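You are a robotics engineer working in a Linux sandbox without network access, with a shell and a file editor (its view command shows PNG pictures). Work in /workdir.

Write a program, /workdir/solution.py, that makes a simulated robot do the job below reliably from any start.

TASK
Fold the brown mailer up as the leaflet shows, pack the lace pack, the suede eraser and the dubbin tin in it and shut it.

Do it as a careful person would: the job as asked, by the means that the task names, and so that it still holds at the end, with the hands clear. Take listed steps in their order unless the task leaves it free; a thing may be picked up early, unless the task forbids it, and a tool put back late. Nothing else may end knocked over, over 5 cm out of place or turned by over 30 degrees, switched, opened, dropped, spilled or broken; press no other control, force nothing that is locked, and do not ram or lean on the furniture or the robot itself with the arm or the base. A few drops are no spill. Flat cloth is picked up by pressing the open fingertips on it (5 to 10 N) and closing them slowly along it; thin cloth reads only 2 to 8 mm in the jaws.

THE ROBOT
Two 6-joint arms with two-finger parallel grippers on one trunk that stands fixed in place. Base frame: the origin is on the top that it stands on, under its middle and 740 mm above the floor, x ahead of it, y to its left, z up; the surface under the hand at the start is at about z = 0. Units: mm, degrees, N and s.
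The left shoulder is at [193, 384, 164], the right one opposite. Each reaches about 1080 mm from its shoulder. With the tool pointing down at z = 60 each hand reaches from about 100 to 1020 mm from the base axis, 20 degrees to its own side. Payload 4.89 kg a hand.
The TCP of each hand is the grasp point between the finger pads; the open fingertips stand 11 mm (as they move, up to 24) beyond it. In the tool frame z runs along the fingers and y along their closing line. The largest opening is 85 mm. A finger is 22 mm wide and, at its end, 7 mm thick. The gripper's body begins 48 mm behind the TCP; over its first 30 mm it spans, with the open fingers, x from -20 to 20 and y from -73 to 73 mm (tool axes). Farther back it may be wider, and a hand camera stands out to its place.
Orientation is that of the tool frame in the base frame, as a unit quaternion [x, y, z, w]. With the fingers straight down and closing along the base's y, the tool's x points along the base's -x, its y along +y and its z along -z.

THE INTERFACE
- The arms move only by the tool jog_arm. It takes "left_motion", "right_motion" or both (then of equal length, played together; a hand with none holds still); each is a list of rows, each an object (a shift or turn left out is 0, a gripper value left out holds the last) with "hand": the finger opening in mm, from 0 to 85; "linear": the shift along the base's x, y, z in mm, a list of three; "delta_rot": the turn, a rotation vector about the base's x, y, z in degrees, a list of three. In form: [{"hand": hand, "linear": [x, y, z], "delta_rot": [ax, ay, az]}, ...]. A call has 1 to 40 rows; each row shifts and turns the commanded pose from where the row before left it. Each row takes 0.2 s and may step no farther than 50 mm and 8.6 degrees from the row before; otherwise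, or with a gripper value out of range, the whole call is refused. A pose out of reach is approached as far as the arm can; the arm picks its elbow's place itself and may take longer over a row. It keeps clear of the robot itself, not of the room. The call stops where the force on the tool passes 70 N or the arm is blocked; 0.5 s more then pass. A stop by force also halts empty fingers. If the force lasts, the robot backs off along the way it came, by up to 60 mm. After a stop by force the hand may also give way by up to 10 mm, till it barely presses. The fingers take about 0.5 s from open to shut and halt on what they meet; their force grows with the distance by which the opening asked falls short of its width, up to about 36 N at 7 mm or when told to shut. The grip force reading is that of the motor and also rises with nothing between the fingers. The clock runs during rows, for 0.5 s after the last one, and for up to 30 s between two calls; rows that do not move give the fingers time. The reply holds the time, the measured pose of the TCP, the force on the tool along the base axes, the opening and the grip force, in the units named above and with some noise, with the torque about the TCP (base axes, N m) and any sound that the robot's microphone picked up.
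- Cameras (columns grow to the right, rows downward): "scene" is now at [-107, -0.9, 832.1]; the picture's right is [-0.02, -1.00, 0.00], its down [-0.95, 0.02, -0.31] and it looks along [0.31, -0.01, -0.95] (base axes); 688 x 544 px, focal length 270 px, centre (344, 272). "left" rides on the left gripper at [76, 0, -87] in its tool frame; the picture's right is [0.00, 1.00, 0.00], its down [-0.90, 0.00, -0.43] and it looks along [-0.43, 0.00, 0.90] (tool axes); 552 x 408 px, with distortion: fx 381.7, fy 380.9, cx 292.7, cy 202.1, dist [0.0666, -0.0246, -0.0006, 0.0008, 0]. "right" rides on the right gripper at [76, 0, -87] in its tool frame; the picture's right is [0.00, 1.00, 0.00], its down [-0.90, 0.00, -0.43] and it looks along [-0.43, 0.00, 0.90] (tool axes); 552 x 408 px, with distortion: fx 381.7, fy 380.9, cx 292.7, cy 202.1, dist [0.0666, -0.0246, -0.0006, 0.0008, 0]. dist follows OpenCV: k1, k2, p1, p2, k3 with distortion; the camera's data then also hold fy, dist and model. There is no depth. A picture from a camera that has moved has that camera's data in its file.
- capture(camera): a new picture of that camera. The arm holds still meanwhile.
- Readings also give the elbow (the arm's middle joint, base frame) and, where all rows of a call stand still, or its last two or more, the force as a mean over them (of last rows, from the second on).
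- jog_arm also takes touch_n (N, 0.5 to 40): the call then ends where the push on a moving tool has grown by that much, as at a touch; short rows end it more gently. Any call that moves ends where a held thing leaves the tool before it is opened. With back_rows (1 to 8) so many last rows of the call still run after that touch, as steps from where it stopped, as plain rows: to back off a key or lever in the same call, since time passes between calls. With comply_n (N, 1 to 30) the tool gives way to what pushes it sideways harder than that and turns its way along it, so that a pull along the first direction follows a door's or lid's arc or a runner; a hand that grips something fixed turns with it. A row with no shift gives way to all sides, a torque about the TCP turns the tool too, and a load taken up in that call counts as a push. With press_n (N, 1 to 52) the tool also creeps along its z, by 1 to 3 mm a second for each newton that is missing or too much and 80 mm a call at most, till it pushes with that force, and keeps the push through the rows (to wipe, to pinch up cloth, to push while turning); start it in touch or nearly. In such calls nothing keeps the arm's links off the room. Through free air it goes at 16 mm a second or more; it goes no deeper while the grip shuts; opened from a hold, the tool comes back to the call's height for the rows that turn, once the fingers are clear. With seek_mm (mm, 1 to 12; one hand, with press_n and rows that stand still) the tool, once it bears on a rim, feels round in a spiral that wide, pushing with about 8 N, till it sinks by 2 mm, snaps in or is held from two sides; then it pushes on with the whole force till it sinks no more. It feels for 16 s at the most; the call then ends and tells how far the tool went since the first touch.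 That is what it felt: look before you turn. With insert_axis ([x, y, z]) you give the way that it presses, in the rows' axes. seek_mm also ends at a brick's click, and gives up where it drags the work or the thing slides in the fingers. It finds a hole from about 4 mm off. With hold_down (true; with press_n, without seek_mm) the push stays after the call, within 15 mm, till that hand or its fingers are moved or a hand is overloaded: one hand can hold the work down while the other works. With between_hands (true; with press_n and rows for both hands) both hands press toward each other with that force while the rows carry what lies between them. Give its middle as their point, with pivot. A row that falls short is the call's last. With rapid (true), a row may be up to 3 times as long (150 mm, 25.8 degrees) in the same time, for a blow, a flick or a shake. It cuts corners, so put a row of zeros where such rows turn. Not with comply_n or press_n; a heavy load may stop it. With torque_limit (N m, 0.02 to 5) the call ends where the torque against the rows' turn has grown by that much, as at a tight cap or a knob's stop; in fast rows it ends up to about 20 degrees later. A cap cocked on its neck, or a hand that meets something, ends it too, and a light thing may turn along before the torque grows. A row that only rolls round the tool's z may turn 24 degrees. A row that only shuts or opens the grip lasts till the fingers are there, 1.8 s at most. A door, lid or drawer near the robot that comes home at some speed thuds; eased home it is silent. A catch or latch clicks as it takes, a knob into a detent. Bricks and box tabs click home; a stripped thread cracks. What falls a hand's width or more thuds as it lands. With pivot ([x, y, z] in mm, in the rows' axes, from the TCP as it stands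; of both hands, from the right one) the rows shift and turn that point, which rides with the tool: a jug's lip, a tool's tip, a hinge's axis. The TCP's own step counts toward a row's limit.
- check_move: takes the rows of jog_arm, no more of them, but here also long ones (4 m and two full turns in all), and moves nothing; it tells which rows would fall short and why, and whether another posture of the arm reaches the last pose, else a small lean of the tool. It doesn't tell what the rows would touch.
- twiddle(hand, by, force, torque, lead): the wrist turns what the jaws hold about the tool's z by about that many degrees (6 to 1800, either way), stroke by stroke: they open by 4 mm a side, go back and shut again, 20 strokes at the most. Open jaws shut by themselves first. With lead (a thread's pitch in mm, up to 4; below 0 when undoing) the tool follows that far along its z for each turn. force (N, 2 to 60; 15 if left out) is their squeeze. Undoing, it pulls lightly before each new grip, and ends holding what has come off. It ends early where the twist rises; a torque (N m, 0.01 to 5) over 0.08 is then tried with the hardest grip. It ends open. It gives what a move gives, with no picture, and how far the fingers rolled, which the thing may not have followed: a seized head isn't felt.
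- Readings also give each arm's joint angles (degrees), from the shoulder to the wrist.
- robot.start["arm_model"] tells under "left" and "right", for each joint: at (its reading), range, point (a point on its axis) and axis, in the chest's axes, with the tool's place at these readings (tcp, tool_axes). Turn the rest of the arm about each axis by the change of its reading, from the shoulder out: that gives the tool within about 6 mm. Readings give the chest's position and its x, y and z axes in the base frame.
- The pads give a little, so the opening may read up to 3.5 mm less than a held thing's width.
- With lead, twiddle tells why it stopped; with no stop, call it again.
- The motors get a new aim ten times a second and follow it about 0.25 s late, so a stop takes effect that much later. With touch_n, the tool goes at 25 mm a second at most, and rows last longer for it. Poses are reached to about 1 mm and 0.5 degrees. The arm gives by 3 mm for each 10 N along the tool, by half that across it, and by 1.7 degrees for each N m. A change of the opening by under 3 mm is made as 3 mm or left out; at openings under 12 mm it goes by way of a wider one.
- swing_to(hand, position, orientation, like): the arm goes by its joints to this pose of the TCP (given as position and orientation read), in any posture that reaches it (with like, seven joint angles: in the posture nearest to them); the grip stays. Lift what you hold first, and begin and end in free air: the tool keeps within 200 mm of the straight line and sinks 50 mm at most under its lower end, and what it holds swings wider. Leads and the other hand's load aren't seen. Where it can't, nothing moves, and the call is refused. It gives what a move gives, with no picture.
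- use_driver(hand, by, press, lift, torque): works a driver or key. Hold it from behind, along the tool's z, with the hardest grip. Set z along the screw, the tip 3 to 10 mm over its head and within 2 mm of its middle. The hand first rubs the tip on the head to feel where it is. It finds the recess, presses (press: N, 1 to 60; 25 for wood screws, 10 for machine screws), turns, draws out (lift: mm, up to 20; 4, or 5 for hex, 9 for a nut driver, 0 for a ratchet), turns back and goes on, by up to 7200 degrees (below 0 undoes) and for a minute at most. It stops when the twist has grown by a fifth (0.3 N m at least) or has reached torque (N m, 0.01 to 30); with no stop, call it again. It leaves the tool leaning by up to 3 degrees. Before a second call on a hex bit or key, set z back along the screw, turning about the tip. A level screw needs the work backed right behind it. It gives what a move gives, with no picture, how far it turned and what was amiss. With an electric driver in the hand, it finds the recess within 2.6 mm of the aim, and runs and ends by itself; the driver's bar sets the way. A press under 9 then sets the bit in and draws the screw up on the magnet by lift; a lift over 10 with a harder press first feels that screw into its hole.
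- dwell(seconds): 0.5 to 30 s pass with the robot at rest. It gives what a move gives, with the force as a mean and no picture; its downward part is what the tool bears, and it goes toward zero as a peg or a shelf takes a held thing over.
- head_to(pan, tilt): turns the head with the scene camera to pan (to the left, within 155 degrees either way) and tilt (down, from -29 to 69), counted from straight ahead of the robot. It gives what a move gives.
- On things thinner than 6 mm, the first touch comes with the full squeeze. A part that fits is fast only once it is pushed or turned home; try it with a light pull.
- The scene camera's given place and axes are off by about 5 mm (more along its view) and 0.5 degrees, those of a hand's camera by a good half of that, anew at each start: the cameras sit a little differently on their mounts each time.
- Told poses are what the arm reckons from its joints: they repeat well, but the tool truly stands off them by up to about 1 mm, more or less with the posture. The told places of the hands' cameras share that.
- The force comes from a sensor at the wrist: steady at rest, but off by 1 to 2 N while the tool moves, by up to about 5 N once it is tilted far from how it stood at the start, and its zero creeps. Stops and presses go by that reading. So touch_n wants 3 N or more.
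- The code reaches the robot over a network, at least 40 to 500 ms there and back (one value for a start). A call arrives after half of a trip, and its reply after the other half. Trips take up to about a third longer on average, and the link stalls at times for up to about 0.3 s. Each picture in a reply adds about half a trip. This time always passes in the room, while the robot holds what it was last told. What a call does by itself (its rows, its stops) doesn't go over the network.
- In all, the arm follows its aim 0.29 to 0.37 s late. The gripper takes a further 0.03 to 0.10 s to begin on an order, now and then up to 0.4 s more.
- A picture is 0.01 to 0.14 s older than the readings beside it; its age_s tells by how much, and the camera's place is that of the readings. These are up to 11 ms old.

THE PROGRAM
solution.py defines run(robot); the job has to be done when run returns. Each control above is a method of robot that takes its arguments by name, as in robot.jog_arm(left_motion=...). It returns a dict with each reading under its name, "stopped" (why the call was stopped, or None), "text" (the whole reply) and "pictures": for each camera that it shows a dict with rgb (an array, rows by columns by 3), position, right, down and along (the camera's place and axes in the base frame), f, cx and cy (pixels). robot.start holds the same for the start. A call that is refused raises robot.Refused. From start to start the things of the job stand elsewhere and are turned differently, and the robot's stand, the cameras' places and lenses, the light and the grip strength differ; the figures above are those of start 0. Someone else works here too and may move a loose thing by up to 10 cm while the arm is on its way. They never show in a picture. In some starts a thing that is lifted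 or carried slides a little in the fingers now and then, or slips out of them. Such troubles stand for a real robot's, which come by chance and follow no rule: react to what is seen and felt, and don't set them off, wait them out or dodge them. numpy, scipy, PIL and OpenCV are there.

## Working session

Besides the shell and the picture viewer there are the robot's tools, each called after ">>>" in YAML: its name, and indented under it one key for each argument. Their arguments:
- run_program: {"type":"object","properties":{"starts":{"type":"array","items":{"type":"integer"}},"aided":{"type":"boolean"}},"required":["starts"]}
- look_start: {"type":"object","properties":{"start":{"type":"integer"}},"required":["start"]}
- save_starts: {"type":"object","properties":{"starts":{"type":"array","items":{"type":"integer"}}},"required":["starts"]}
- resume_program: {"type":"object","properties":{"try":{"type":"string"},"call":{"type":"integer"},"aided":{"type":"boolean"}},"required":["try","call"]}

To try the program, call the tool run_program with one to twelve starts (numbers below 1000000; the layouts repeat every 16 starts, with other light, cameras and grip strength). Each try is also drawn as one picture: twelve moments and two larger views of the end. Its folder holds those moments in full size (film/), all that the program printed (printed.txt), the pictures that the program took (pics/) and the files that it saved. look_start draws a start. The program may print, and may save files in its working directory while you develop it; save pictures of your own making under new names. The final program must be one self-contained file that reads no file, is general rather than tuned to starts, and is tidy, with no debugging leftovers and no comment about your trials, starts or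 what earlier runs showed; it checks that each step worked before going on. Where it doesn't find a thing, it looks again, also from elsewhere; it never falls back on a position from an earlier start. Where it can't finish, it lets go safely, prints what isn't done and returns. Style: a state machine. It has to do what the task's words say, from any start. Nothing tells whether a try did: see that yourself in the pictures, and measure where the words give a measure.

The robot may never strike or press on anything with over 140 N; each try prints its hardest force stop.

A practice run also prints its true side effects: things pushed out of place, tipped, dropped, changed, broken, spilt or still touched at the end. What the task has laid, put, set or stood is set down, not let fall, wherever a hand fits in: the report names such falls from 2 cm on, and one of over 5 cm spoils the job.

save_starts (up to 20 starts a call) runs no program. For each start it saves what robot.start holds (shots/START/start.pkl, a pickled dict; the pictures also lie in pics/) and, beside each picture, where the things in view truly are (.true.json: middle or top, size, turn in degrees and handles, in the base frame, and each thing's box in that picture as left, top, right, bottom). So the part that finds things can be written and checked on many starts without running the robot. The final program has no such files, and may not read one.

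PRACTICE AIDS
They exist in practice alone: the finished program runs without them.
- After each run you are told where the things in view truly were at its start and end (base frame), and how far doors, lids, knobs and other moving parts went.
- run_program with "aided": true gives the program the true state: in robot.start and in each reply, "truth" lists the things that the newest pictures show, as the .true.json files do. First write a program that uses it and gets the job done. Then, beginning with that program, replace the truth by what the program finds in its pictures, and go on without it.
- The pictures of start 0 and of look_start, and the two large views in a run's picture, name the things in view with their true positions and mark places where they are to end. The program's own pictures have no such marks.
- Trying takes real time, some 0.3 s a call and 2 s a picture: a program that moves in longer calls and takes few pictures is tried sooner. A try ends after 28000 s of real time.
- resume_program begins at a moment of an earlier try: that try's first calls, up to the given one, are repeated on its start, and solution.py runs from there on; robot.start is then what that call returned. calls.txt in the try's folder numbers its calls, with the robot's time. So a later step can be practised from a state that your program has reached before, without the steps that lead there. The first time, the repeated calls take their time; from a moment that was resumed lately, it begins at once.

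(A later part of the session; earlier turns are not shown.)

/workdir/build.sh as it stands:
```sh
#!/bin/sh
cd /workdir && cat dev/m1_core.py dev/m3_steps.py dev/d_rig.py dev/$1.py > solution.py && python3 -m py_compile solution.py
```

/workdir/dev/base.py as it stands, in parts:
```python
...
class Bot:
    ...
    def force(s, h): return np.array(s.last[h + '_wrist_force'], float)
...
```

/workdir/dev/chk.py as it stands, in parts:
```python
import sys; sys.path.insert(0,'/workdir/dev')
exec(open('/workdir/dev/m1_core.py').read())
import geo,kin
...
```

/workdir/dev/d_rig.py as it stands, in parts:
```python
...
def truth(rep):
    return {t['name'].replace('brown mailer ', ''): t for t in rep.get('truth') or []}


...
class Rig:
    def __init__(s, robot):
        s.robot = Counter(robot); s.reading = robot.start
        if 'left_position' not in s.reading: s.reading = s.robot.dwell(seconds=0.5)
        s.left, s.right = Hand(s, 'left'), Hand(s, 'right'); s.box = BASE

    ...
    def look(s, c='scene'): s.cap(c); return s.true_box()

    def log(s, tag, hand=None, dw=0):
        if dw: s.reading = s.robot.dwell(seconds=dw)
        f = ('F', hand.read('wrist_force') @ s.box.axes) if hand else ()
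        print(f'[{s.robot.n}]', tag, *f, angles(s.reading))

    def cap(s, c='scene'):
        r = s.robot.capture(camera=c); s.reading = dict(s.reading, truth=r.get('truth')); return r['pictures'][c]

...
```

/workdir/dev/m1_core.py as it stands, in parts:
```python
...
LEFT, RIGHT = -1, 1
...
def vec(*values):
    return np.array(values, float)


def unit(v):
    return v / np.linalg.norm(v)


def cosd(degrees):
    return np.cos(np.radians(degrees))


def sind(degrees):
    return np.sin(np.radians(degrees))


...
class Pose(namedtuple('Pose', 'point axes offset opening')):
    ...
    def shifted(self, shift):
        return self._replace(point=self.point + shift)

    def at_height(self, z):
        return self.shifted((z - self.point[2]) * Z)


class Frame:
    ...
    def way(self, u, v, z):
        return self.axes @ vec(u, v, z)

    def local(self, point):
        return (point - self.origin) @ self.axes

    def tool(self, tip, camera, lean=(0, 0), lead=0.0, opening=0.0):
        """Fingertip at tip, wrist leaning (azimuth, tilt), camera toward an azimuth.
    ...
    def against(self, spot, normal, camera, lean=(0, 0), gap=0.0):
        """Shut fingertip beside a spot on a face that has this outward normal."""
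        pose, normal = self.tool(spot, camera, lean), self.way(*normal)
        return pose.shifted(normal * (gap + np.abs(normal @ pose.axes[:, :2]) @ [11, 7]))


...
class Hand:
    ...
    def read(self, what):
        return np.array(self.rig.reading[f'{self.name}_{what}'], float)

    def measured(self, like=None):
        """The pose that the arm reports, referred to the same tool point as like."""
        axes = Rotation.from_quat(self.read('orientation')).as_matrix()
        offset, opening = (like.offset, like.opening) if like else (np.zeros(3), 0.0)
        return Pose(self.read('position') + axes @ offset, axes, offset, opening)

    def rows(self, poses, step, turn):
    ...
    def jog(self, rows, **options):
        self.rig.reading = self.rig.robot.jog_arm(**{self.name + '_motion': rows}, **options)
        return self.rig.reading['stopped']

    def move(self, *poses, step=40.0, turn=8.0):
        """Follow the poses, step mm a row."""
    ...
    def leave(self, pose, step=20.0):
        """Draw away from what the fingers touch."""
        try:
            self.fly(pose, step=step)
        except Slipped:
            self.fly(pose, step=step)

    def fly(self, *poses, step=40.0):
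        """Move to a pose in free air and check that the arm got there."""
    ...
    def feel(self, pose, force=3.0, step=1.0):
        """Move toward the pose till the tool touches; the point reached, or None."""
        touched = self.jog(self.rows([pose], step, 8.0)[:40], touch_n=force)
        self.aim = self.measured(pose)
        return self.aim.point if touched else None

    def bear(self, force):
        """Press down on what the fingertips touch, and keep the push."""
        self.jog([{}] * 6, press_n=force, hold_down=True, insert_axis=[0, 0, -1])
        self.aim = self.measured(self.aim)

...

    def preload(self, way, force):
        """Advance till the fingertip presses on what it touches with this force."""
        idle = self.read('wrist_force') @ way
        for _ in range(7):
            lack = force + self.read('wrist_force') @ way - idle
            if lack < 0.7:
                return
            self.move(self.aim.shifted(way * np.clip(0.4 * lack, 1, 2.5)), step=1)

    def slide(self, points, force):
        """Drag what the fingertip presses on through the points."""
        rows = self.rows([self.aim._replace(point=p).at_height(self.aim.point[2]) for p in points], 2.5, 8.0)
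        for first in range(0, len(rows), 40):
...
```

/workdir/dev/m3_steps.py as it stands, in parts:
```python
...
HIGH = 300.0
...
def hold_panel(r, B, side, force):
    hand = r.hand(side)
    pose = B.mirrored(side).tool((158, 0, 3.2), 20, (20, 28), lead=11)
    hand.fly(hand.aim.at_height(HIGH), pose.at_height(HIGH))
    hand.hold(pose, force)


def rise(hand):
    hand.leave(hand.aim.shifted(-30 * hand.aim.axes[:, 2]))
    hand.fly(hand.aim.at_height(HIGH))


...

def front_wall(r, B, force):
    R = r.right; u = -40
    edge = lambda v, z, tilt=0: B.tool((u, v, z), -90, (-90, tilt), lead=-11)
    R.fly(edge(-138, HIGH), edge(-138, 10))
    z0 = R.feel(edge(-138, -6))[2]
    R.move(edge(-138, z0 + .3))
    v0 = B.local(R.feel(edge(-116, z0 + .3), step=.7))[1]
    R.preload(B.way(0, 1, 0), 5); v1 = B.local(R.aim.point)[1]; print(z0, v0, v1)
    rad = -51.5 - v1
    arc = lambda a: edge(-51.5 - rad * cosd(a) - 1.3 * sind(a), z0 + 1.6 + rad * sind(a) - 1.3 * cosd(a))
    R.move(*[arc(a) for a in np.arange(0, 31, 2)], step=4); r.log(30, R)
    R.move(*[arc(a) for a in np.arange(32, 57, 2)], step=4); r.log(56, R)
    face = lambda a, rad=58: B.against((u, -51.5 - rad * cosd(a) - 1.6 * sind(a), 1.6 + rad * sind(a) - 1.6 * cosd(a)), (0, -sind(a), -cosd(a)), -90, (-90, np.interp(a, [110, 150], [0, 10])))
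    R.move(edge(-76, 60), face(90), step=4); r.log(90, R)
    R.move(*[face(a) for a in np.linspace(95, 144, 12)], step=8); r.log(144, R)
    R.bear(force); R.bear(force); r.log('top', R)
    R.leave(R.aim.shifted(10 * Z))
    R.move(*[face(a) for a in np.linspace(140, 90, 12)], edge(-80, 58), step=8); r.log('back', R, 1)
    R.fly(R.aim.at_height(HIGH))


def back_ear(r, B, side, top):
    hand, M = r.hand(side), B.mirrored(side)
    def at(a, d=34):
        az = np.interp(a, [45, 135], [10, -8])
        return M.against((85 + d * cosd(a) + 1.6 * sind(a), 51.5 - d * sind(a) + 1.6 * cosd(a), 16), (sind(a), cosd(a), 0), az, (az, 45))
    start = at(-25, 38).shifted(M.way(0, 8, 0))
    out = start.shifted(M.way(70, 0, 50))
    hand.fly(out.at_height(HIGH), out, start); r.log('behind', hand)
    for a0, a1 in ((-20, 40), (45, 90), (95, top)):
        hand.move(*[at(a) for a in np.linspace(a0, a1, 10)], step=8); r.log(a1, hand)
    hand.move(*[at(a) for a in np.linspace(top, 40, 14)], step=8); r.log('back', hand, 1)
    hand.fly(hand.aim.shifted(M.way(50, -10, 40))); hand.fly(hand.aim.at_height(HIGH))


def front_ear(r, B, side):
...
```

```bash
cd /workdir
python3 - <<'EOF'
s=open('/workdir/dev/m3_steps.py').read()
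i=s.index('def front_wall'); j=s.index('def back_ear')
s=s[:i]+'''def front_wall(r, B, force):
    R = r.right
    edge = lambda u, v, z: B.tool((u, v, z), -90, lead=-11)
    R.fly(edge(-70, -138, HIGH), edge(-70, -138, 10))
    z0 = R.feel(edge(-70, -138, -6))[2]
    def lift(u, press, first, last):
        R.move(edge(u, -138, z0 + .5))
        v0 = B.local(R.feel(edge(u, -116, z0 + .5), step=.7))[1]
        R.preload(B.way(0, 1, 0), press); v1 = B.local(R.aim.point)[1]; print(z0, v0, v1)
        hinge, rad = v0 + 76.5, 76.5 - (v1 - v0)
        R.move(*[edge(u, hinge - rad * cosd(a) - 1.6 * sind(a), z0 + .5 + 76.5 * (sind(a) - sind(first))) for a in np.arange(first, last + 1, 2)], step=4); r.log(last, R)
    lift(-70, 7, 0, 28)
    R.leave(edge(-70, -138, 3), step=6); r.log('let go', R)
    u = -30
    lift(u, 3.5, 4, 56)
    face = lambda a, rad=58: B.against((u, -51.5 - rad * cosd(a) - 1.6 * sind(a), 1.6 + rad * sind(a) - 1.6 * cosd(a)), (0, -sind(a), -cosd(a)), -90, (-90, np.interp(a, [110, 150], [0, 10])))
    R.move(edge(u, -76, 58), face(90), step=4); r.log(90, R)
    R.move(*[face(a) for a in np.linspace(95, 144, 12)], step=8); r.log(144, R)
    R.bear(force); R.bear(force); r.log(('top', B.local(R.aim.point)), R)
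    R.leave(R.aim.shifted(10 * Z))
    R.move(*[face(a) for a in np.linspace(140, 90, 12)], edge(u, -80, 58), step=8); r.log('back', R, 1)
    R.fly(R.aim.at_height(HIGH))


'''+s[j:]
open('/workdir/dev/m3_steps.py','w').write(s)
EOF
cat > dev/e7.py <<'EOF'
def run(robot):
    r = Rig(robot); L, R = r.left, r.right
    R.aim = R.aim._replace(opening=0); B = r.look()
    front_wall(r, B, 31); B = r.look()
    back_ear(r, B, RIGHT, 135); B = r.look()
    front_ear(r, B, RIGHT); B = r.look()
EOF
./build.sh e7
```

```text
(no output)
```

>>> resume_program:
  try: "026_start0"
  call: 94
  aided: true

```text
start 0: the program ran to its end; ended at 299 s after 50 calls; force stops 0; side effects: kit box left side is still touched; picture: runs/028_start0/film.png
truly, at the start (base frame, mm): brown mailer middle [152.0, -126.0, 2.0], turned -92.0 degrees; lace pack middle [188.0, 274.0, 12.0], turned -89.0 degrees; brown mailer inside top [156.0, -126.0, 3.0], turned -92.0 degrees; suede eraser middle [132.0, 271.0, 12.0], turned -84.0 degrees; dubbin tin middle [64.0, 267.0, 13.0], turned -87.0 degrees; mailer leaflet middle [542.0, -4.0, 133.0], turned -85.0 degrees; brown mailer left lid wing middle [332.0, -29.0, 2.0], turned to 0.0 degrees (shut 90.0, open 0.0); brown mailer left back ear middle [244.0, -22.0, 2.0], turned to 0.0 degrees (shut 90.0, open 0.0); orange t-shirt middle [351.0, 300.0, 30.0], its own corners (two of the hem, then the upper outer ends) [[274.0, 321.0, 2.0], [340.0, 271.0, 4.0], [339.0, 214.0, 1.0], [296.0, 389.0, 1.0]], the middle of its top edge [450.0, 275.0, 9.0], 18% lying open; brown mailer tuck flap middle [412.0, -137.0, 2.0], turned to -0.0 degrees (shut 90.0, open 0.0); brown mailer lid middle [329.0, -133.0, 2.0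], turned to -0.0 degrees (shut 90.0, open 0.0); brown mailer left inner wall middle [161.0, 81.0, 2.0], turned to 0.0 degrees (shut 90.0, open 0.0); brown mailer left wall top middle [159.0, 41.0, 2.0], turned to 0.0 degrees (shut 90.0, open 0.0); brown mailer left outer wall middle [158.0, 0.0, 2.0], turned to -0.0 degrees (shut 90.0, open 0.0); brown mailer back wall middle [241.0, -129.0, 2.0], turned to -0.0 degrees (shut 90.0, open 0.0); door middle [664.0, 950.0, 259.0], turned to 0.0 degrees (shut 0.0, open 100.0)
truly, at the end (base frame, mm): brown mailer middle [271.0, -83.0, 2.0], turned -73.0 degrees; lace pack middle [188.0, 274.0, 12.0], turned -89.0 degrees; brown mailer inside top [275.0, -82.0, 3.0], turned -73.0 degrees; suede eraser middle [132.0, 271.0, 12.0], turned -84.0 degrees; dubbin tin middle [64.0, 267.0, 13.0], turned -87.0 degrees; brown mailer left wall top middle [222.0, 76.0, 1.0], turned to 2.3 degrees (shut 90.0, open 0.0); brown mailer left outer wall middle [234.0, 37.0, 1.0], turned to -0.2 degrees (shut 90.0, open 0.0); brown mailer left inner wall middle [210.0, 114.0, 3.0], turned to -0.0 degrees (shut 90.0, open 0.0); brown mailer left back ear middle [299.0, 38.0, 36.0], turned to -10.5 degrees (shut 90.0, open 0.0); brown mailer left front ear middle [155.0, -6.0, 2.0], turned to 0.9 degrees (shut 90.0, open 0.0); brown mailer left lid wing middle [311.0, 38.0, 123.0], turned to -0.0 degrees (shut 90.0, open 0.0); brown mailer back wall middle [327.0, -66.0, 39.0], turned to 79.2 degrees (shut 90.0, open 0.0); brown mailer front wall middle [186.0, -110.0, 2.0], turned to 0.0 degrees (shut 90.0, open 0.0); brown mailer lid middle [342.0, -62.0, 124.0], turned to 0.9 degrees (shut 90.0, open 0.0); brown mailer tuck flap middle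 [355.0, -58.0, 207.0], turned to 1.2 degrees (shut 90.0, open 0.0); goods tray middle [120.0, 270.0, 6.0], turned -87.0 degrees
truly, parts that move: brown mailer left lid wing turns from 90 (shut) to 0 (open) degrees: 0 at the start, 0 to 0 on the way, -0 at the end; brown mailer left back ear turns from 90 (shut) to 0 (open) degrees: 0 at the start, -27.9 to 0 on the way, -10.5 at the end; brown mailer tuck flap turns from 90 (shut) to 0 (open) degrees: -0 at the start, -0 to 2.2 on the way, 1.2 at the end; brown mailer lid turns from 90 (shut) to 0 (open) degrees: -0 at the start, -0 to 3.3 on the way, 0.9 at the end; brown mailer left inner wall turns from 90 (shut) to 0 (open) degrees: 0 at the start, 0 to 0 on the way, -0 at the end; brown mailer left wall top turns from 90 (shut) to 0 (open) degrees: 0 at the start, 0 to 2.3 on the way, 2.3 at the end; brown mailer left outer wall turns from 90 (shut) to 0 (open) degrees: -0 at the start, -0.2 to 0.4 on the way, -0.2 at the end; brown mailer back wall turns from 90 (shut) to 0 (open) degrees: -0 at the start, -0 to 149.1 on the way, 79.2 at the end
0.11836260173161861 -126.29483515445303 -123.79483515445303
[7] 28 F [-0.2  0.8 -1.3] M[272.0, -82.0, 2.0] y-72.0 t0 | BW=82 LBE=-11 LWT=2 L=1
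[8] let go F [-0.3  0.6  1. ] M[272.0, -82.0, 2.0] y-72.0 t0 | BW=82 LBE=-11 LWT=2 L=1
0.11836260173161861 -136.22399429335937 -127.55854056362581
[18] 56 F [-0.3  0.5 -0.5] M[272.0, -82.0, 2.0] y-72.0 t0 | BW=82 LBE=-11 LWT=2 L=1
[19] 90 F [-0.5  0.6 -0.1] M[272.0, -82.0, 2.0] y-72.0 t0 | BW=82 LBE=-10 LWT=2 L=1
[20] 144 F [-0.4  0.9  0.6] M[272.0, -83.0, 2.0] y-72.0 t0 | BW=82 LBE=-10 LWT=2 L=1 RBE=-10
[22] ('top', array([-30.3,  -8.7,   3.9])) F [ 3.2 -4.6 31.6] M[272.0, -83.0, 2.0] y-72.0 t0 | BW=82 LBE=-10 LWT=2 L=1 RBE=-10
[26] back F [-0.3  0.8 -0.3] M[272.0, -83.0, 2.0] y-72.0 t0 | BW=82 LBE=-10 LWT=2 L=1
[30] behind F [-1.1  0.9 -0.6] M[272.0, -83.0, 2.0] y-72.0 t0 | BW=82 LBE=-10 LWT=2 RBE=-10
[31] 40 F [-0.9  4.9 -1.7] M[272.0, -83.0, 2.0] y-72.0 t1 | BW=98 LBE=-10 LWT=2 RBE=29 ROW=-2
[32] 90 F [ 0.6  2.2 -0.9] M[271.0, -83.0, 2.0] y-73.0 t0 | BW=93 LBE=-10 LFE=1 LWT=2 RBE=88 ROW=-1 RWT=1
[33] 135 F [ 0.5  0.2 -0.6] M[271.0, -83.0, 2.0] y-73.0 t0 | BW=85 LBE=-10 LFE=1 LWT=2 RBE=132 RWT=1
[35] back F [-0.8 -0.1 -0.7] M[271.0, -83.0, 2.0] y-73.0 t0 | BW=79 LBE=-10 LFE=1 LWT=2 RBE=68 RWT=1
[39] behind F [-0.9  1.3  0.8] M[271.0, -83.0, 2.0] y-73.0 t0 | LBE=-10 LFE=1 LWT=2 RBE=68 RWT=1
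[40] a F [-0.5  0.4 -0.2] M[271.0, -83.0, 2.0] y-73.0 t0 | LBE=-10 LFE=1 LWT=2 RBE=68 RLW=1 RWT=1
[41] b F [0.3 1.4 0.1] M[271.0, -83.0, 2.0] y-73.0 t0 | LBE=-10 LFE=1 LWT=2 RBE=68 RLW=1 RWT=1
[42] c F [0.2 0.8 0.2] M[271.0, -83.0, 2.0] y-73.0 t0 | LBE=-10 LFE=1 LWT=2 RBE=68 RLW=1 RWT=1
[43] d F [-0.2  1.  -0.1] M[271.0, -83.0, 2.0] y-73.0 t0 | BW=79 LBE=-10 LFE=1 LWT=2 RBE=68
[44] e F [ 0.2  0.9 -0.4] M[271.0, -83.0, 2.0] y-73.0 t0 | BW=79 LBE=-10 LFE=1 LWT=2 RBE=68
[46] f F [-0.6  1.   0.5] M[271.0, -83.0, 2.0] y-73.0 t0 | BW=79 LBE=-10 LFE=1 LWT=2 RBE=68
[48] back F [-0.6  1.8 -0.2] M[271.0, -83.0, 2.0] y-73.0 t0 | LBE=-10 LFE=1 LWT=2 RBE=68 RLW=1 RWT=1
```

```bash
cd /workdir
python3 - <<'EOF'
s=open('/workdir/dev/m1_core.py').read()
i=s.index('    def preload'); 
s=s[:i]+'''    def preload(self, way, force):
        """Advance till the fingertip presses on what it touches, squarely and with this force."""
        idle = self.read('wrist_force')
        for _ in range(10):
            lack = (force * way + self.read('wrist_force') - idle) * [1, 1, 0]
            if np.linalg.norm(lack) < 1:
                break
            self.move(self.aim.shifted(unit(lack) * np.clip(0.4 * np.linalg.norm(lack), 0.5, 2.5)), step=1)
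        return self.measured(self.aim).point


'''
open('/workdir/dev/m1_core.py','w').write(s)
s=open('/workdir/dev/m3_steps.py').read()
i=s.index('def front_wall'); j=s.index('def back_ear')
s=s[:i]+'''def lift_front(r, B):
    L, R = r.left, r.right; u = -35
    hold = B.tool((35, -18, 3.2), 0, (0, 10), lead=11)
    R.fly(R.aim.at_height(HIGH), hold.at_height(HIGH)); R.hold(hold, 45)
    edge = lambda v, z: B.tool((u, v, z), -90, lead=-11)
    L.fly(edge(-138, HIGH), edge(-138, 10))
    z0 = L.feel(edge(-138, -6))[2]
    def lift(press, first, last):
        L.move(edge(-138, z0 + .4), step=2)
        L.feel(edge(-116, z0 + .4), step=.7)
        v0 = B.local(L.preload(B.way(0, 1, 0), press))[1]; r.log(('pre', z0, v0, B.local(L.aim.point)), L)
        start, rad = L.aim, 76.5 - (B.local(L.aim.point)[1] - v0)
        arc = lambda a: vec(0, -rad * cosd(a) - 1.6 * sind(a), 76.5 * sind(a))
        L.move(*[start.shifted(B.way(*(arc(a) - arc(first)))) for a in np.arange(first, last + 1, 2)], step=4); r.log(last, L)
    lift(7, 0, 30)
    L.leave(edge(-138, 30), step=6); L.fly(edge(-138, 4)); r.log('let go', L)
    lift(4, 4, 60)
    L.leave(L.aim.shifted(B.way(0, -45, -30)), step=4); r.log('let go', L)
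    L.fly(L.aim.at_height(HIGH))


def front_wall(r, B, force):
    R = r.right; u = -30
    edge = lambda a, below: B.tool((u, -51.5 - 75.5 * cosd(a) - 1.6 * sind(a), 76.5 * sind(a) - below), -90, lead=-11)
    R.fly(edge(0, -HIGH).shifted(B.way(0, -6, 0)), edge(0, -8).shifted(B.way(0, -6, 0)))
    face = lambda a, rad=58: B.against((u, -51.5 - rad * cosd(a) - 1.6 * sind(a), 1.6 + rad * sind(a) - 1.6 * cosd(a)), (0, -sind(a), -cosd(a)), -90, (-90, np.interp(a, [110, 150], [0, 10])))
    R.move(*[edge(a, 14) for a in np.arange(18, 75, 4)], face(90), step=6); r.log(90, R)
    R.move(*[face(a) for a in np.linspace(95, 144, 12)], step=8); r.log(144, R)
    R.bear(force); R.bear(force); r.log(('top', B.local(R.aim.point)), R)
    R.leave(R.aim.shifted(10 * Z))
    R.move(*[face(a) for a in np.linspace(140, 90, 12)], edge(70, 14), step=8); r.log('back', R, 1)
    R.fly(R.aim.at_height(HIGH))


'''+s[j:]
open('/workdir/dev/m3_steps.py','w').write(s)
EOF
cat > dev/e7.py <<'EOF'
def run(robot):
    r = Rig(robot); L, R = r.left, r.right
    R.aim = R.aim._replace(opening=0); L.aim = L.aim._replace(opening=0); B = r.look()
    lift_front(r, B)
    rise(R); B = r.look()
    hold_panel(r, B, LEFT, 45); B = r.look()
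    front_wall(r, B, 31); B = r.look()
    back_ear(r, B, RIGHT, 135); B = r.look()
    front_ear(r, B, RIGHT); B = r.look()
EOF
./build.sh e7
```

```text
(no output)
```

>>> resume_program:
  try: "026_start0"
  call: 88
  aided: true

```text
start 0: the program ran to its end; ended at 340 s after 77 calls; force stops 0; side effects: kit box left side is still touched; picture: runs/029_start0/film.png
truly, at the start (base frame, mm): brown mailer middle [152.0, -126.0, 2.0], turned -92.0 degrees; lace pack middle [188.0, 274.0, 12.0], turned -89.0 degrees; brown mailer inside top [156.0, -126.0, 3.0], turned -92.0 degrees; suede eraser middle [132.0, 271.0, 12.0], turned -84.0 degrees; dubbin tin middle [64.0, 267.0, 13.0], turned -87.0 degrees; mailer leaflet middle [542.0, -4.0, 133.0], turned -85.0 degrees; brown mailer left lid wing middle [332.0, -29.0, 2.0], turned to 0.0 degrees (shut 90.0, open 0.0); brown mailer left back ear middle [244.0, -22.0, 2.0], turned to 0.0 degrees (shut 90.0, open 0.0); orange t-shirt middle [351.0, 300.0, 30.0], its own corners (two of the hem, then the upper outer ends) [[274.0, 321.0, 2.0], [340.0, 271.0, 4.0], [339.0, 214.0, 1.0], [296.0, 389.0, 1.0]], the middle of its top edge [450.0, 275.0, 9.0], 18% lying open; brown mailer tuck flap middle [412.0, -137.0, 2.0], turned to -0.0 degrees (shut 90.0, open 0.0); brown mailer lid middle [329.0, -133.0, 2.0], turned to -0.0 degrees (shut 90.0, open 0.0); brown mailer left inner wall middle [161.0, 81.0, 2.0], turned to 0.0 degrees (shut 90.0, open 0.0); brown mailer left wall top middle [159.0, 41.0, 2.0], turned to 0.0 degrees (shut 90.0, open 0.0); brown mailer left outer wall middle [158.0, 0.0, 2.0], turned to -0.0 degrees (shut 90.0, open 0.0); brown mailer back wall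 middle [241.0, -129.0, 2.0], turned to -0.0 degrees (shut 90.0, open 0.0); door middle [664.0, 950.0, 259.0], turned to 0.0 degrees (shut 0.0, open 100.0)
truly, at the end (base frame, mm): brown mailer middle [276.0, -82.0, 2.0], turned -73.0 degrees; lace pack middle [188.0, 274.0, 12.0], turned -89.0 degrees; brown mailer inside top [279.0, -81.0, 3.0], turned -73.0 degrees; suede eraser middle [132.0, 271.0, 12.0], turned -84.0 degrees; dubbin tin middle [64.0, 267.0, 13.0], turned -87.0 degrees; brown mailer left wall top middle [226.0, 77.0, 1.0], turned to 2.2 degrees (shut 90.0, open 0.0); brown mailer left outer wall middle [238.0, 38.0, 1.0], turned to -0.2 degrees (shut 90.0, open 0.0); brown mailer left inner wall middle [214.0, 115.0, 3.0], turned to -0.0 degrees (shut 90.0, open 0.0); brown mailer left front ear middle [186.0, 2.0, 37.0], turned to -15.9 degrees (shut 90.0, open 0.0); brown mailer left back ear middle [303.0, 39.0, 36.0], turned to -10.5 degrees (shut 90.0, open 0.0); brown mailer left lid wing middle [314.0, 39.0, 123.0], turned to -0.0 degrees (shut 90.0, open 0.0); brown mailer front wall middle [224.0, -98.0, 39.0], turned to 85.6 degrees (shut 90.0, open 0.0); brown mailer back wall middle [331.0, -65.0, 39.0], turned to 79.6 degrees (shut 90.0, open 0.0); brown mailer lid middle [346.0, -60.0, 125.0], turned to 1.0 degrees (shut 90.0, open 0.0); brown mailer tuck flap middle [358.0, -57.0, 207.0], turned to 1.2 degrees (shut 90.0, open 0.0); goods tray middle [120.0, 270.0, 6.0], turned -87.0 degrees
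truly, parts that move: brown mailer left lid wing turns from 90 (shut) to 0 (open) degrees: 0 at the start, 0 to 0 on the way, -0 at the end; brown mailer left back ear turns from 90 (shut) to 0 (open) degrees: 0 at the start, -27.9 to 0 on the way, -10.5 at the end; brown mailer tuck flap turns from 90 (shut) to 0 (open) degrees: -0 at the start, -0 to 2.2 on the way, 1.2 at the end; brown mailer lid turns from 90 (shut) to 0 (open) degrees: -0 at the start, -0 to 3.3 on the way, 1 at the end; brown mailer left inner wall turns from 90 (shut) to 0 (open) degrees: 0 at the start, 0 to 0 on the way, -0 at the end; brown mailer left wall top turns from 90 (shut) to 0 (open) degrees: 0 at the start, 0 to 2.2 on the way, 2.2 at the end; brown mailer left outer wall turns from 90 (shut) to 0 (open) degrees: -0 at the start, -0.2 to 0.4 on the way, -0.2 at the end; brown mailer back wall turns from 90 (shut) to 0 (open) degrees: -0 at the start, -0 to 149.1 on the way, 79.6 at the end
2.1,    0.3])) F [-0.9 -6.7  0.3] M[273.0, -81.0, 2.0] y-73.0 t0 | BW=82 LBE=-11 L=1 RBE=-11
[20] 30 F [ 0.2 -0.4 -0.1] M[273.0, -81.0, 2.0] y-73.0 t0 | BW=82 LBE=-11 L=1 RBE=-11
[22] let go F [ 0.1 -0.7  0.4] M[273.0, -81.0, 2.0] y-73.0 t0 | BW=82 LBE=-11 L=1 RBE=-11
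[30] ('pre', np.float64(-0.30338277288624127), np.float64(-123.59811708346079), array([ -33.9, -121.9,   -0.3])) F [-0.3 -4.1  0.3] M[273.0, -81.0, 2.0] y-73.0 t0 | BW=82 LBE=-10 L=1 RBE=-10
[31] 60 F [-1.4 -8.3  6.9] M[274.0, -81.0, 2.0] y-73.0 t0 | BW=82 FW=58 LBE=-10 L=1 RBE=-10
[32] let go F [-0.1 -0.6 -0.1] M[274.0, -81.0, 2.0] y-73.0 t0 | BW=82 FW=26 LBE=-10 L=1 RBE=-10
[44] 90 F [-1.9 -1.9  0.3] M[274.0, -82.0, 2.0] y-73.0 t0 | BW=82 FW=89 LBE=-10 LWT=2 L=1
[45] 144 F [-1.6 -6.7  7.1] M[276.0, -82.0, 2.0] y-72.0 t0 | BW=81 FW=140 LBE=-10 LFE=-6 LWT=2 L=1 RBE=-10 RFE=-5
[47] ('top', array([-30.2,  -4.1,  31.2])) F [ 0.3  3.3 26.4] M[276.0, -82.0, 2.0] y-72.0 t0 | BW=81 FW=152 LBE=-10 LFE=-36 LWT=2 L=1 RBE=-10 RFE=-36
[52] back F [-0.5  1.   0.3] M[276.0, -82.0, 2.0] y-72.0 t0 | BW=81 FW=86 LBE=-10 LFE=-16 LWT=2 L=1 RFE=-16
[55] behind F [-0.7  1.  -1.6] M[276.0, -82.0, 2.0] y-72.0 t0 | BW=81 LBE=-10 LFE=-16 LWT=2 RBE=-10
[56] 40 F [-0.7  4.1 -1.8] M[276.0, -82.0, 2.0] y-72.0 t1 | LBE=-10 LFE=-16 LWT=2 RBE=29 RFE=-16 ROW=-1
[57] 90 F [ 1.1  1.7 -1.3] M[275.0, -82.0, 2.0] y-73.0 t0 | BW=92 LBE=-10 LFE=-16 LWT=2 RBE=88 RFE=-16 ROW=-1 RWT=1
[58] 135 F [ 0.5 -0.4 -0.7] M[275.0, -82.0, 2.0] y-73.0 t0 | BW=86 FW=86 LBE=-10 LFE=-16 LWT=2 RBE=131 RFE=-16 RWT=1
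[60] back F [-1.8  0.7 -1.5] M[275.0, -82.0, 2.0] y-73.0 t0 | LBE=-10 LFE=-16 LWT=2 RBE=67 RFE=-16 RWT=1
[64] behind F [-0.6  0.5  0.8] M[275.0, -82.0, 2.0] y-73.0 t0 | FW=86 LBE=-10 LFE=-16 LWT=2 RBE=67 RFE=-16 RWT=1
[65] a F [ 0.3 -0.4  0.8] M[275.0, -82.0, 2.0] y-73.0 t0 | FW=113 LBE=-10 LFE=-16 LWT=2 RBE=67 RWT=1
[66] b F [ 0.8 -0.   0.8] M[275.0, -82.0, 2.0] y-73.0 t0 | FW=129 LBE=-10 LFE=-16 LWT=2 RBE=67 RWT=1
[67] c F [0.3 0.1 0.9] M[275.0, -82.0, 2.0] y-73.0 t0 | FW=129 LBE=-10 LFE=-16 LWT=2 RBE=67 RFE=-5 RWT=1
[68] d F [0.4 0.6 0.3] M[275.0, -82.0, 2.0] y-73.0 t0 | BW=80 FW=128 LBE=-10 LFE=-16 LWT=2 RBE=67 RFE=-5
[69] e F [0.7 0.5 0.6] M[275.0, -82.0, 2.0] y-73.0 t0 | BW=80 FW=121 LBE=-10 LFE=-16 LWT=2 RBE=67 RFE=-5
[71] f F [-0.2  0.2  0.1] M[275.0, -82.0, 2.0] y-73.0 t0 | BW=80 FW=113 LBE=-10 LFE=-16 LWT=2 RBE=67 RFE=-5
[73] back F [ 0.2 -0.1  0.1] M[276.0, -82.0, 2.0] y-73.0 t0 | FW=122 LBE=-10 LFE=-16 LWT=2 RBE=67 RFE=2 RWT=1
```

```bash
cd /workdir; sed -n '96,104p' runs/029_start0/calls.txt; cat > dev/e8.py <<'EOF'
def run(robot):
    r = Rig(robot); L, R = r.left, r.right
    L.aim = L.aim._replace(opening=0); B = r.look(); u = -35
    edge = lambda v, z: B.tool((u, v, z), -90, lead=-11)
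    fw = lambda: truth(r.reading).get('front wall', {}).get('now')
    L.fly(edge(-134, 8))
    for dz, press, first, step in ((.6, 7, 0, 2), (.6, 4, 0, 2), (0, 7, 0, 2), (0, 4, 0, 2), (0, 4, 4, 2), (.6, 4, 4, 2), (.6, 7, 0, .5), (-.6, 4, 0, 2), (.6, 7, 4, 2)):
        L.fly(edge(-134, 6)); z0 = L.feel(edge(-134, -6))[2]
        L.move(edge(-134, z0 + dz), step=2)
        goal = L.aim
        L.jog(L.rows([edge(-116, z0 + dz)], .7, 8), touch_n=3); t = L.measured(goal); L.aim = t
        p = B.local(L.preload(B.way(0, 1, 0), press)); f0 = L.read('wrist_force') @ B.axes
        start, rad = L.aim, 76.5 - (B.local(L.aim.point)[1] - p[1])
        arc = lambda a: vec(0, -rad * cosd(a) - 1.6 * sind(a), 76.5 * sind(a))
        L.move(*[start.shifted(B.way(*(arc(a) - arc(first)))) for a in np.arange(first, first + 8.1, step)], step=4)
        q = B.local(L.measured(L.aim).point)
        print((dz, press, first, step), f'z0 {z0:.2f}', B.local(t.point), p, f0, '->', q, L.read('wrist_force') @ B.axes, fw())
        L.leave(edge(-134, 12), step=6)
EOF
./build.sh e8
```

```text
96 204.4 s jog_arm
97 209.2 s jog_arm
98 210.5 s jog_arm
99 211.5 s jog_arm
100 212.6 s jog_arm
101 213.5 s jog_arm
102 214.5 s jog_arm
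103 215.4 s jog_arm
104 216.4 s jog_arm
```

>>> resume_program:
  try: "029_start0"
  call: 99
  aided: true

```text
start 0: the program ran to its end; ended at 396 s after 134 calls; force stops 0; side effects: kit box is still touched; picture: runs/030_start0/film.png
truly, at the start (base frame, mm): brown mailer middle [152.0, -126.0, 2.0], turned -92.0 degrees; lace pack middle [188.0, 274.0, 12.0], turned -89.0 degrees; brown mailer inside top [156.0, -126.0, 3.0], turned -92.0 degrees; suede eraser middle [132.0, 271.0, 12.0], turned -84.0 degrees; dubbin tin middle [64.0, 267.0, 13.0], turned -87.0 degrees; mailer leaflet middle [542.0, -4.0, 133.0], turned -85.0 degrees; brown mailer left lid wing middle [332.0, -29.0, 2.0], turned to 0.0 degrees (shut 90.0, open 0.0); brown mailer left back ear middle [244.0, -22.0, 2.0], turned to 0.0 degrees (shut 90.0, open 0.0); orange t-shirt middle [351.0, 300.0, 30.0], its own corners (two of the hem, then the upper outer ends) [[274.0, 321.0, 2.0], [340.0, 271.0, 4.0], [339.0, 214.0, 1.0], [296.0, 389.0, 1.0]], the middle of its top edge [450.0, 275.0, 9.0], 18% lying open; brown mailer tuck flap middle [412.0, -137.0, 2.0], turned to -0.0 degrees (shut 90.0, open 0.0); brown mailer lid middle [329.0, -133.0, 2.0], turned to -0.0 degrees (shut 90.0, open 0.0); brown mailer left inner wall middle [161.0, 81.0, 2.0], turned to 0.0 degrees (shut 90.0, open 0.0); brown mailer left wall top middle [159.0, 41.0, 2.0], turned to 0.0 degrees (shut 90.0, open 0.0); brown mailer left outer wall middle [158.0, 0.0, 2.0], turned to -0.0 degrees (shut 90.0, open 0.0); brown mailer back wall middle [241.0, -129.0, 2.0], turned to -0.0 degrees (shut 90.0, open 0.0); door middle [664.0, 950.0, 259.0], turned to 0.0 degrees (shut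 0.0, open 100.0)
truly, at the end (base frame, mm): brown mailer middle [276.0, -80.0, 2.0], turned -73.0 degrees; lace pack middle [188.0, 274.0, 12.0], turned -89.0 degrees; brown mailer inside top [280.0, -79.0, 3.0], turned -73.0 degrees; suede eraser middle [132.0, 271.0, 12.0], turned -84.0 degrees; dubbin tin middle [64.0, 267.0, 13.0], turned -87.0 degrees; brown mailer front wall middle [191.0, -106.0, 2.0], turned to 0.1 degrees (shut 90.0, open 0.0); brown mailer back wall middle [331.0, -64.0, 39.0], turned to 81.7 degrees (shut 90.0, open 0.0); brown mailer right outer wall middle [312.0, -201.0, 2.0], turned to 0.2 degrees (shut 90.0, open 0.0); brown mailer left front ear middle [162.0, -2.0, 2.0], turned to 0.1 degrees (shut 90.0, open 0.0); brown mailer right front ear middle [223.0, -209.0, 2.0], turned to 0.1 degrees (shut 90.0, open 0.0); brown mailer right back ear middle [365.0, -166.0, 37.0], turned to -10.4 degrees (shut 90.0, open 0.0); brown mailer lid middle [342.0, -61.0, 125.0], turned to 1.1 degrees (shut 90.0, open 0.0); brown mailer right wall top middle [324.0, -240.0, 2.0], turned to -0.0 degrees (shut 90.0, open 0.0); brown mailer right lid wing middle [372.0, -161.0, 124.0], turned to 0.0 degrees (shut 90.0, open 0.0); brown mailer left outer wall middle [240.0, 40.0, 2.0], turned to 0.1 degrees (shut 90.0, open 0.0); brown mailer right inner wall middle [335.0, -278.0, 2.0], turned to -0.0 degrees (shut 90.0, open 0.0)
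truly, parts that move: brown mailer left lid wing turns from 90 (shut) to 0 (open) degrees: 0 at the start, 0 to 0 on the way, -0 at the end; brown mailer left back ear turns from 90 (shut) to 0 (open) degrees: 0 at the start, -10.6 to 0 on the way, -10.4 at the end; brown mailer tuck flap turns from 90 (shut) to 0 (open) degrees: -0 at the start, -0 to 1.4 on the way, 1.4 at the end; brown mailer lid turns from 90 (shut) to 0 (open) degrees: -0 at the start, -0 to 1.3 on the way, 1.1 at the end; brown mailer left inner wall turns from 90 (shut) to 0 (open) degrees: 0 at the start, 0 to 0 on the way, -0 at the end; brown mailer left wall top turns from 90 (shut) to 0 (open) degrees: 0 at the start, 0 to 1.1 on the way, 1.1 at the end; brown mailer left outer wall turns from 90 (shut) to 0 (open) degrees: -0 at the start, -0 to 0.2 on the way, 0.1 at the end; brown mailer back wall turns from 90 (shut) to 0 (open) degrees: -0 at the start, -0 to 82.1 on the way, 81.7 at the end
(0.6, 7, 0, 2) z0 -0.29 [ -35.2 -125.9   -0.1] [ -36.2 -124.4    0.1] [ 0.9 -7.2  0.2] -> [ -36.6 -123.1   10. ] [ 1.7 -7.2 -1.1] 8.8
(0.6, 4, 0, 2) z0 -0.21 [ -35.1 -123.8    0.4] [ -35.3 -123.5    0.6] [-1.6 -6.7  0.4] -> [ -35.4 -122.7   10. ] [-1.7 -6.3 -1.6] 7.5
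(0, 7, 0, 2) z0 -0.33 [ -34.6 -123.4    0.1] [ -34.6 -123.1    0. ] [ 0.6 -7.8 -0.3] -> [ -34.8 -122.1   10.5] [ 0.7 -7.  -1.5] 8.2
(0, 4, 0, 2) z0 -0.11 [ -35.2 -123.     0.1] [ -35.3 -122.7   -0.2] [-1.6 -7.2  0.7] -> [ -35.2 -121.8    9.5] [-2.2 -6.  -1.1] 7.4
(0, 4, 4, 2) z0 -0.13 [ -34.3 -122.6   -0.3] [ -34.2 -122.4   -0.3] [-0.6 -4.3  0.3] -> [ -34.5 -121.7   10.1] [ 0.7 -6.2 -1.5] 7.9
(0.6, 4, 4, 2) z0 -0.07 [ -34.2 -122.4    0.1] [ -34.2 -122.1    0.3] [-1.4 -4.4  0.5] -> [ -34.9 -121.1   10.5] [-2.  -5.2 -1.1] 7.5
(0.6, 7, 0, 0.5) z0 -0.18 [ -34.3 -122.     0.4] [ -34.7 -121.6    0.3] [ 1.3 -8.2  0. ] -> [ -35.1 -120.6   10.2] [-1.3 -6.5 -1.4] 7.8
(-0.6, 4, 0, 2) z0 -0.14 [ -35.1 -130.6   -0.3] [ -35.7 -123.3   -0.2] [ 0.9 -2.   3.2] -> [ -35.9 -122.4    9.8] [0.2 0.2 0. ] 0.1
(0.6, 7, 4, 2) z0 -0.21 [ -34.8 -121.5    0.3] [ -35.  -121.1    0.5] [ 1.  -8.3 -0.1] -> [ -34.9 -120.    10.1] [  0.2 -10.1  -0.8] 7.7
```

```bash
cd /workdir; head -3 runs/029_start0/printed.txt; cat > dev/e8.py <<'EOF'
def run(robot):
    r = Rig(robot); L, R = r.left, r.right
    L.aim = L.aim._replace(opening=0); B = r.look(); u = -35
    edge = lambda v, z: B.tool((u, v, z), -90, lead=-11)
    fw = lambda: truth(r.reading).get('front wall', {}).get('now')
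    L.aim = start = L.measured(edge(0, 0)); rad = 74.5
    arc = lambda a: vec(0, -rad * cosd(a) - 1.6 * sind(a), 76.5 * sind(a))
    print(B.local(start.point), L.read('wrist_force') @ B.axes, R.read('wrist_force') @ B.axes)
    for a0, a1 in ((0, 4), (6, 10), (12, 16), (18, 22), (24, 30)):
        L.move(*[start.shifted(B.way(*(arc(a) - arc(0)))) for a in np.arange(a0, a1 + 1, 2)], step=4)
        print(a1, B.local(L.measured(L.aim).point), L.read('wrist_force') @ B.axes, R.read('wrist_force') @ B.axes, fw(), B.local(R.read('position')))
    r.cap('left')
EOF
./build.sh e8
```

```text
[19] ('pre', np.float64(-0.30338277288624127), np.float64(-124.19809616747666), array([ -35. , -122.1,    0.3])) F [-0.9 -6.7  0.3] M[273.0, -81.0, 2.0] y-73.0 t0 | BW=82 LBE=-11 L=1 RBE=-11
[20] 30 F [ 0.2 -0.4 -0.1] M[273.0, -81.0, 2.0] y-73.0 t0 | BW=82 LBE=-11 L=1 RBE=-11
[22] let go F [ 0.1 -0.7  0.4] M[273.0, -81.0, 2.0] y-73.0 t0 | BW=82 LBE=-11 L=1 RBE=-11
```

>>> resume_program:
  try: "029_start0"
  call: 107
  aided: true

```text
start 0: the program ran to its end; ended at 227 s after 7 calls; force stops 0; side effects: kit box is still touched; picture: runs/031_start0/film.png
truly, at the start (base frame, mm): brown mailer middle [152.0, -126.0, 2.0], turned -92.0 degrees; lace pack middle [188.0, 274.0, 12.0], turned -89.0 degrees; brown mailer inside top [156.0, -126.0, 3.0], turned -92.0 degrees; suede eraser middle [132.0, 271.0, 12.0], turned -84.0 degrees; dubbin tin middle [64.0, 267.0, 13.0], turned -87.0 degrees; mailer leaflet middle [542.0, -4.0, 133.0], turned -85.0 degrees; brown mailer left lid wing middle [332.0, -29.0, 2.0], turned to 0.0 degrees (shut 90.0, open 0.0); brown mailer left back ear middle [244.0, -22.0, 2.0], turned to 0.0 degrees (shut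 90.0, open 0.0); orange t-shirt middle [351.0, 300.0, 30.0], its own corners (two of the hem, then the upper outer ends) [[274.0, 321.0, 2.0], [340.0, 271.0, 4.0], [339.0, 214.0, 1.0], [296.0, 389.0, 1.0]], the middle of its top edge [450.0, 275.0, 9.0], 18% lying open; brown mailer tuck flap middle [412.0, -137.0, 2.0], turned to -0.0 degrees (shut 90.0, open 0.0); brown mailer lid middle [329.0, -133.0, 2.0], turned to -0.0 degrees (shut 90.0, open 0.0); brown mailer left inner wall middle [161.0, 81.0, 2.0], turned to 0.0 degrees (shut 90.0, open 0.0); brown mailer left wall top middle [159.0, 41.0, 2.0], turned to 0.0 degrees (shut 90.0, open 0.0); brown mailer left outer wall middle [158.0, 0.0, 2.0], turned to -0.0 degrees (shut 90.0, open 0.0); brown mailer back wall middle [241.0, -129.0, 2.0], turned to -0.0 degrees (shut 90.0, open 0.0); door middle [664.0, 950.0, 259.0], turned to 0.0 degrees (shut 0.0, open 100.0)
truly, at the end (base frame, mm): brown mailer middle [273.0, -81.0, 2.0], turned -73.0 degrees; lace pack middle [188.0, 274.0, 12.0], turned -89.0 degrees; brown mailer inside top [277.0, -80.0, 3.0], turned -73.0 degrees; suede eraser middle [132.0, 271.0, 12.0], turned -84.0 degrees; dubbin tin middle [64.0, 267.0, 13.0], turned -87.0 degrees; brown mailer front wall middle [189.0, -108.0, 2.0], turned to 0.0 degrees (shut 90.0, open 0.0); brown mailer back wall middle [327.0, -64.0, 39.0], turned to 81.8 degrees (shut 90.0, open 0.0); brown mailer right outer wall middle [311.0, -202.0, 2.0], turned to 0.1 degrees (shut 90.0, open 0.0); brown mailer left front ear middle [157.0, -5.0, 2.0], turned to 0.2 degrees (shut 90.0, open 0.0); brown mailer right front ear middle [222.0, -210.0, 2.0], turned to 0.1 degrees (shut 90.0, open 0.0); brown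 mailer right back ear middle [363.0, -166.0, 37.0], turned to -10.6 degrees (shut 90.0, open 0.0); brown mailer lid middle [338.0, -61.0, 125.0], turned to 1.3 degrees (shut 90.0, open 0.0); brown mailer left outer wall middle [235.0, 39.0, 2.0], turned to 0.2 degrees (shut 90.0, open 0.0); brown mailer left wall top middle [223.0, 78.0, 2.0], turned to 1.1 degrees (shut 90.0, open 0.0); brown mailer tuck flap middle [347.0, -58.0, 208.0], turned to 1.3 degrees (shut 90.0, open 0.0); brown mailer left inner wall middle [211.0, 116.0, 3.0], turned to -0.0 degrees (shut 90.0, open 0.0)
truly, parts that move: brown mailer left lid wing turns from 90 (shut) to 0 (open) degrees: 0 at the start, 0 to 0 on the way, -0 at the end; brown mailer left back ear turns from 90 (shut) to 0 (open) degrees: 0 at the start, 0 to 0 on the way, 0 at the end; brown mailer tuck flap turns from 90 (shut) to 0 (open) degrees: -0 at the start, -0 to 1.4 on the way, 1.3 at the end; brown mailer lid turns from 90 (shut) to 0 (open) degrees: -0 at the start, -0 to 1.3 on the way, 1.3 at the end; brown mailer left inner wall turns from 90 (shut) to 0 (open) degrees: 0 at the start, 0 to 0 on the way, -0 at the end; brown mailer left wall top turns from 90 (shut) to 0 (open) degrees: 0 at the start, 0 to 1.1 on the way, 1.1 at the end; brown mailer left outer wall turns from 90 (shut) to 0 (open) degrees: -0 at the start, -0 to 0.2 on the way, 0.2 at the end; brown mailer back wall turns from 90 (shut) to 0 (open) degrees: -0 at the start, -0 to 81.8 on the way, 81.8 at the end
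[ -32.8 -126.9    0.2] [-0.8 -6.8  0.3] [ 1.2 -6.2 44.2]
4 [ -32.8 -126.4    5.4] [-1.  -6.1 -0.6] [ 1.2 -5.8 44.6] 4.0 [ 28.9 -17.8  27.6]
10 [ -32.5 -125.7   12.5] [-0.8 -5.2 -1.7] [ 1.3 -5.8 44.1] 9.4 [ 28.9 -17.7  27.6]
16 [ -32.4 -121.9   21.3] [-0.1 -0.5  0. ] [ 1.3 -5.5 44.3] 0.0 [ 28.8 -17.7  27.6]
22 [ -32.2 -120.3   29.4] [ 0.1 -0.2  0.1] [ 1.  -5.5 44.3] 0.0 [ 28.8 -17.7  27.6]
30 [ -32.8 -115.5   38.7] [ 0.2 -1.  -0.1] [ 1.2 -5.5 44.3] 0.0 [ 28.8 -17.6  27.6]
```

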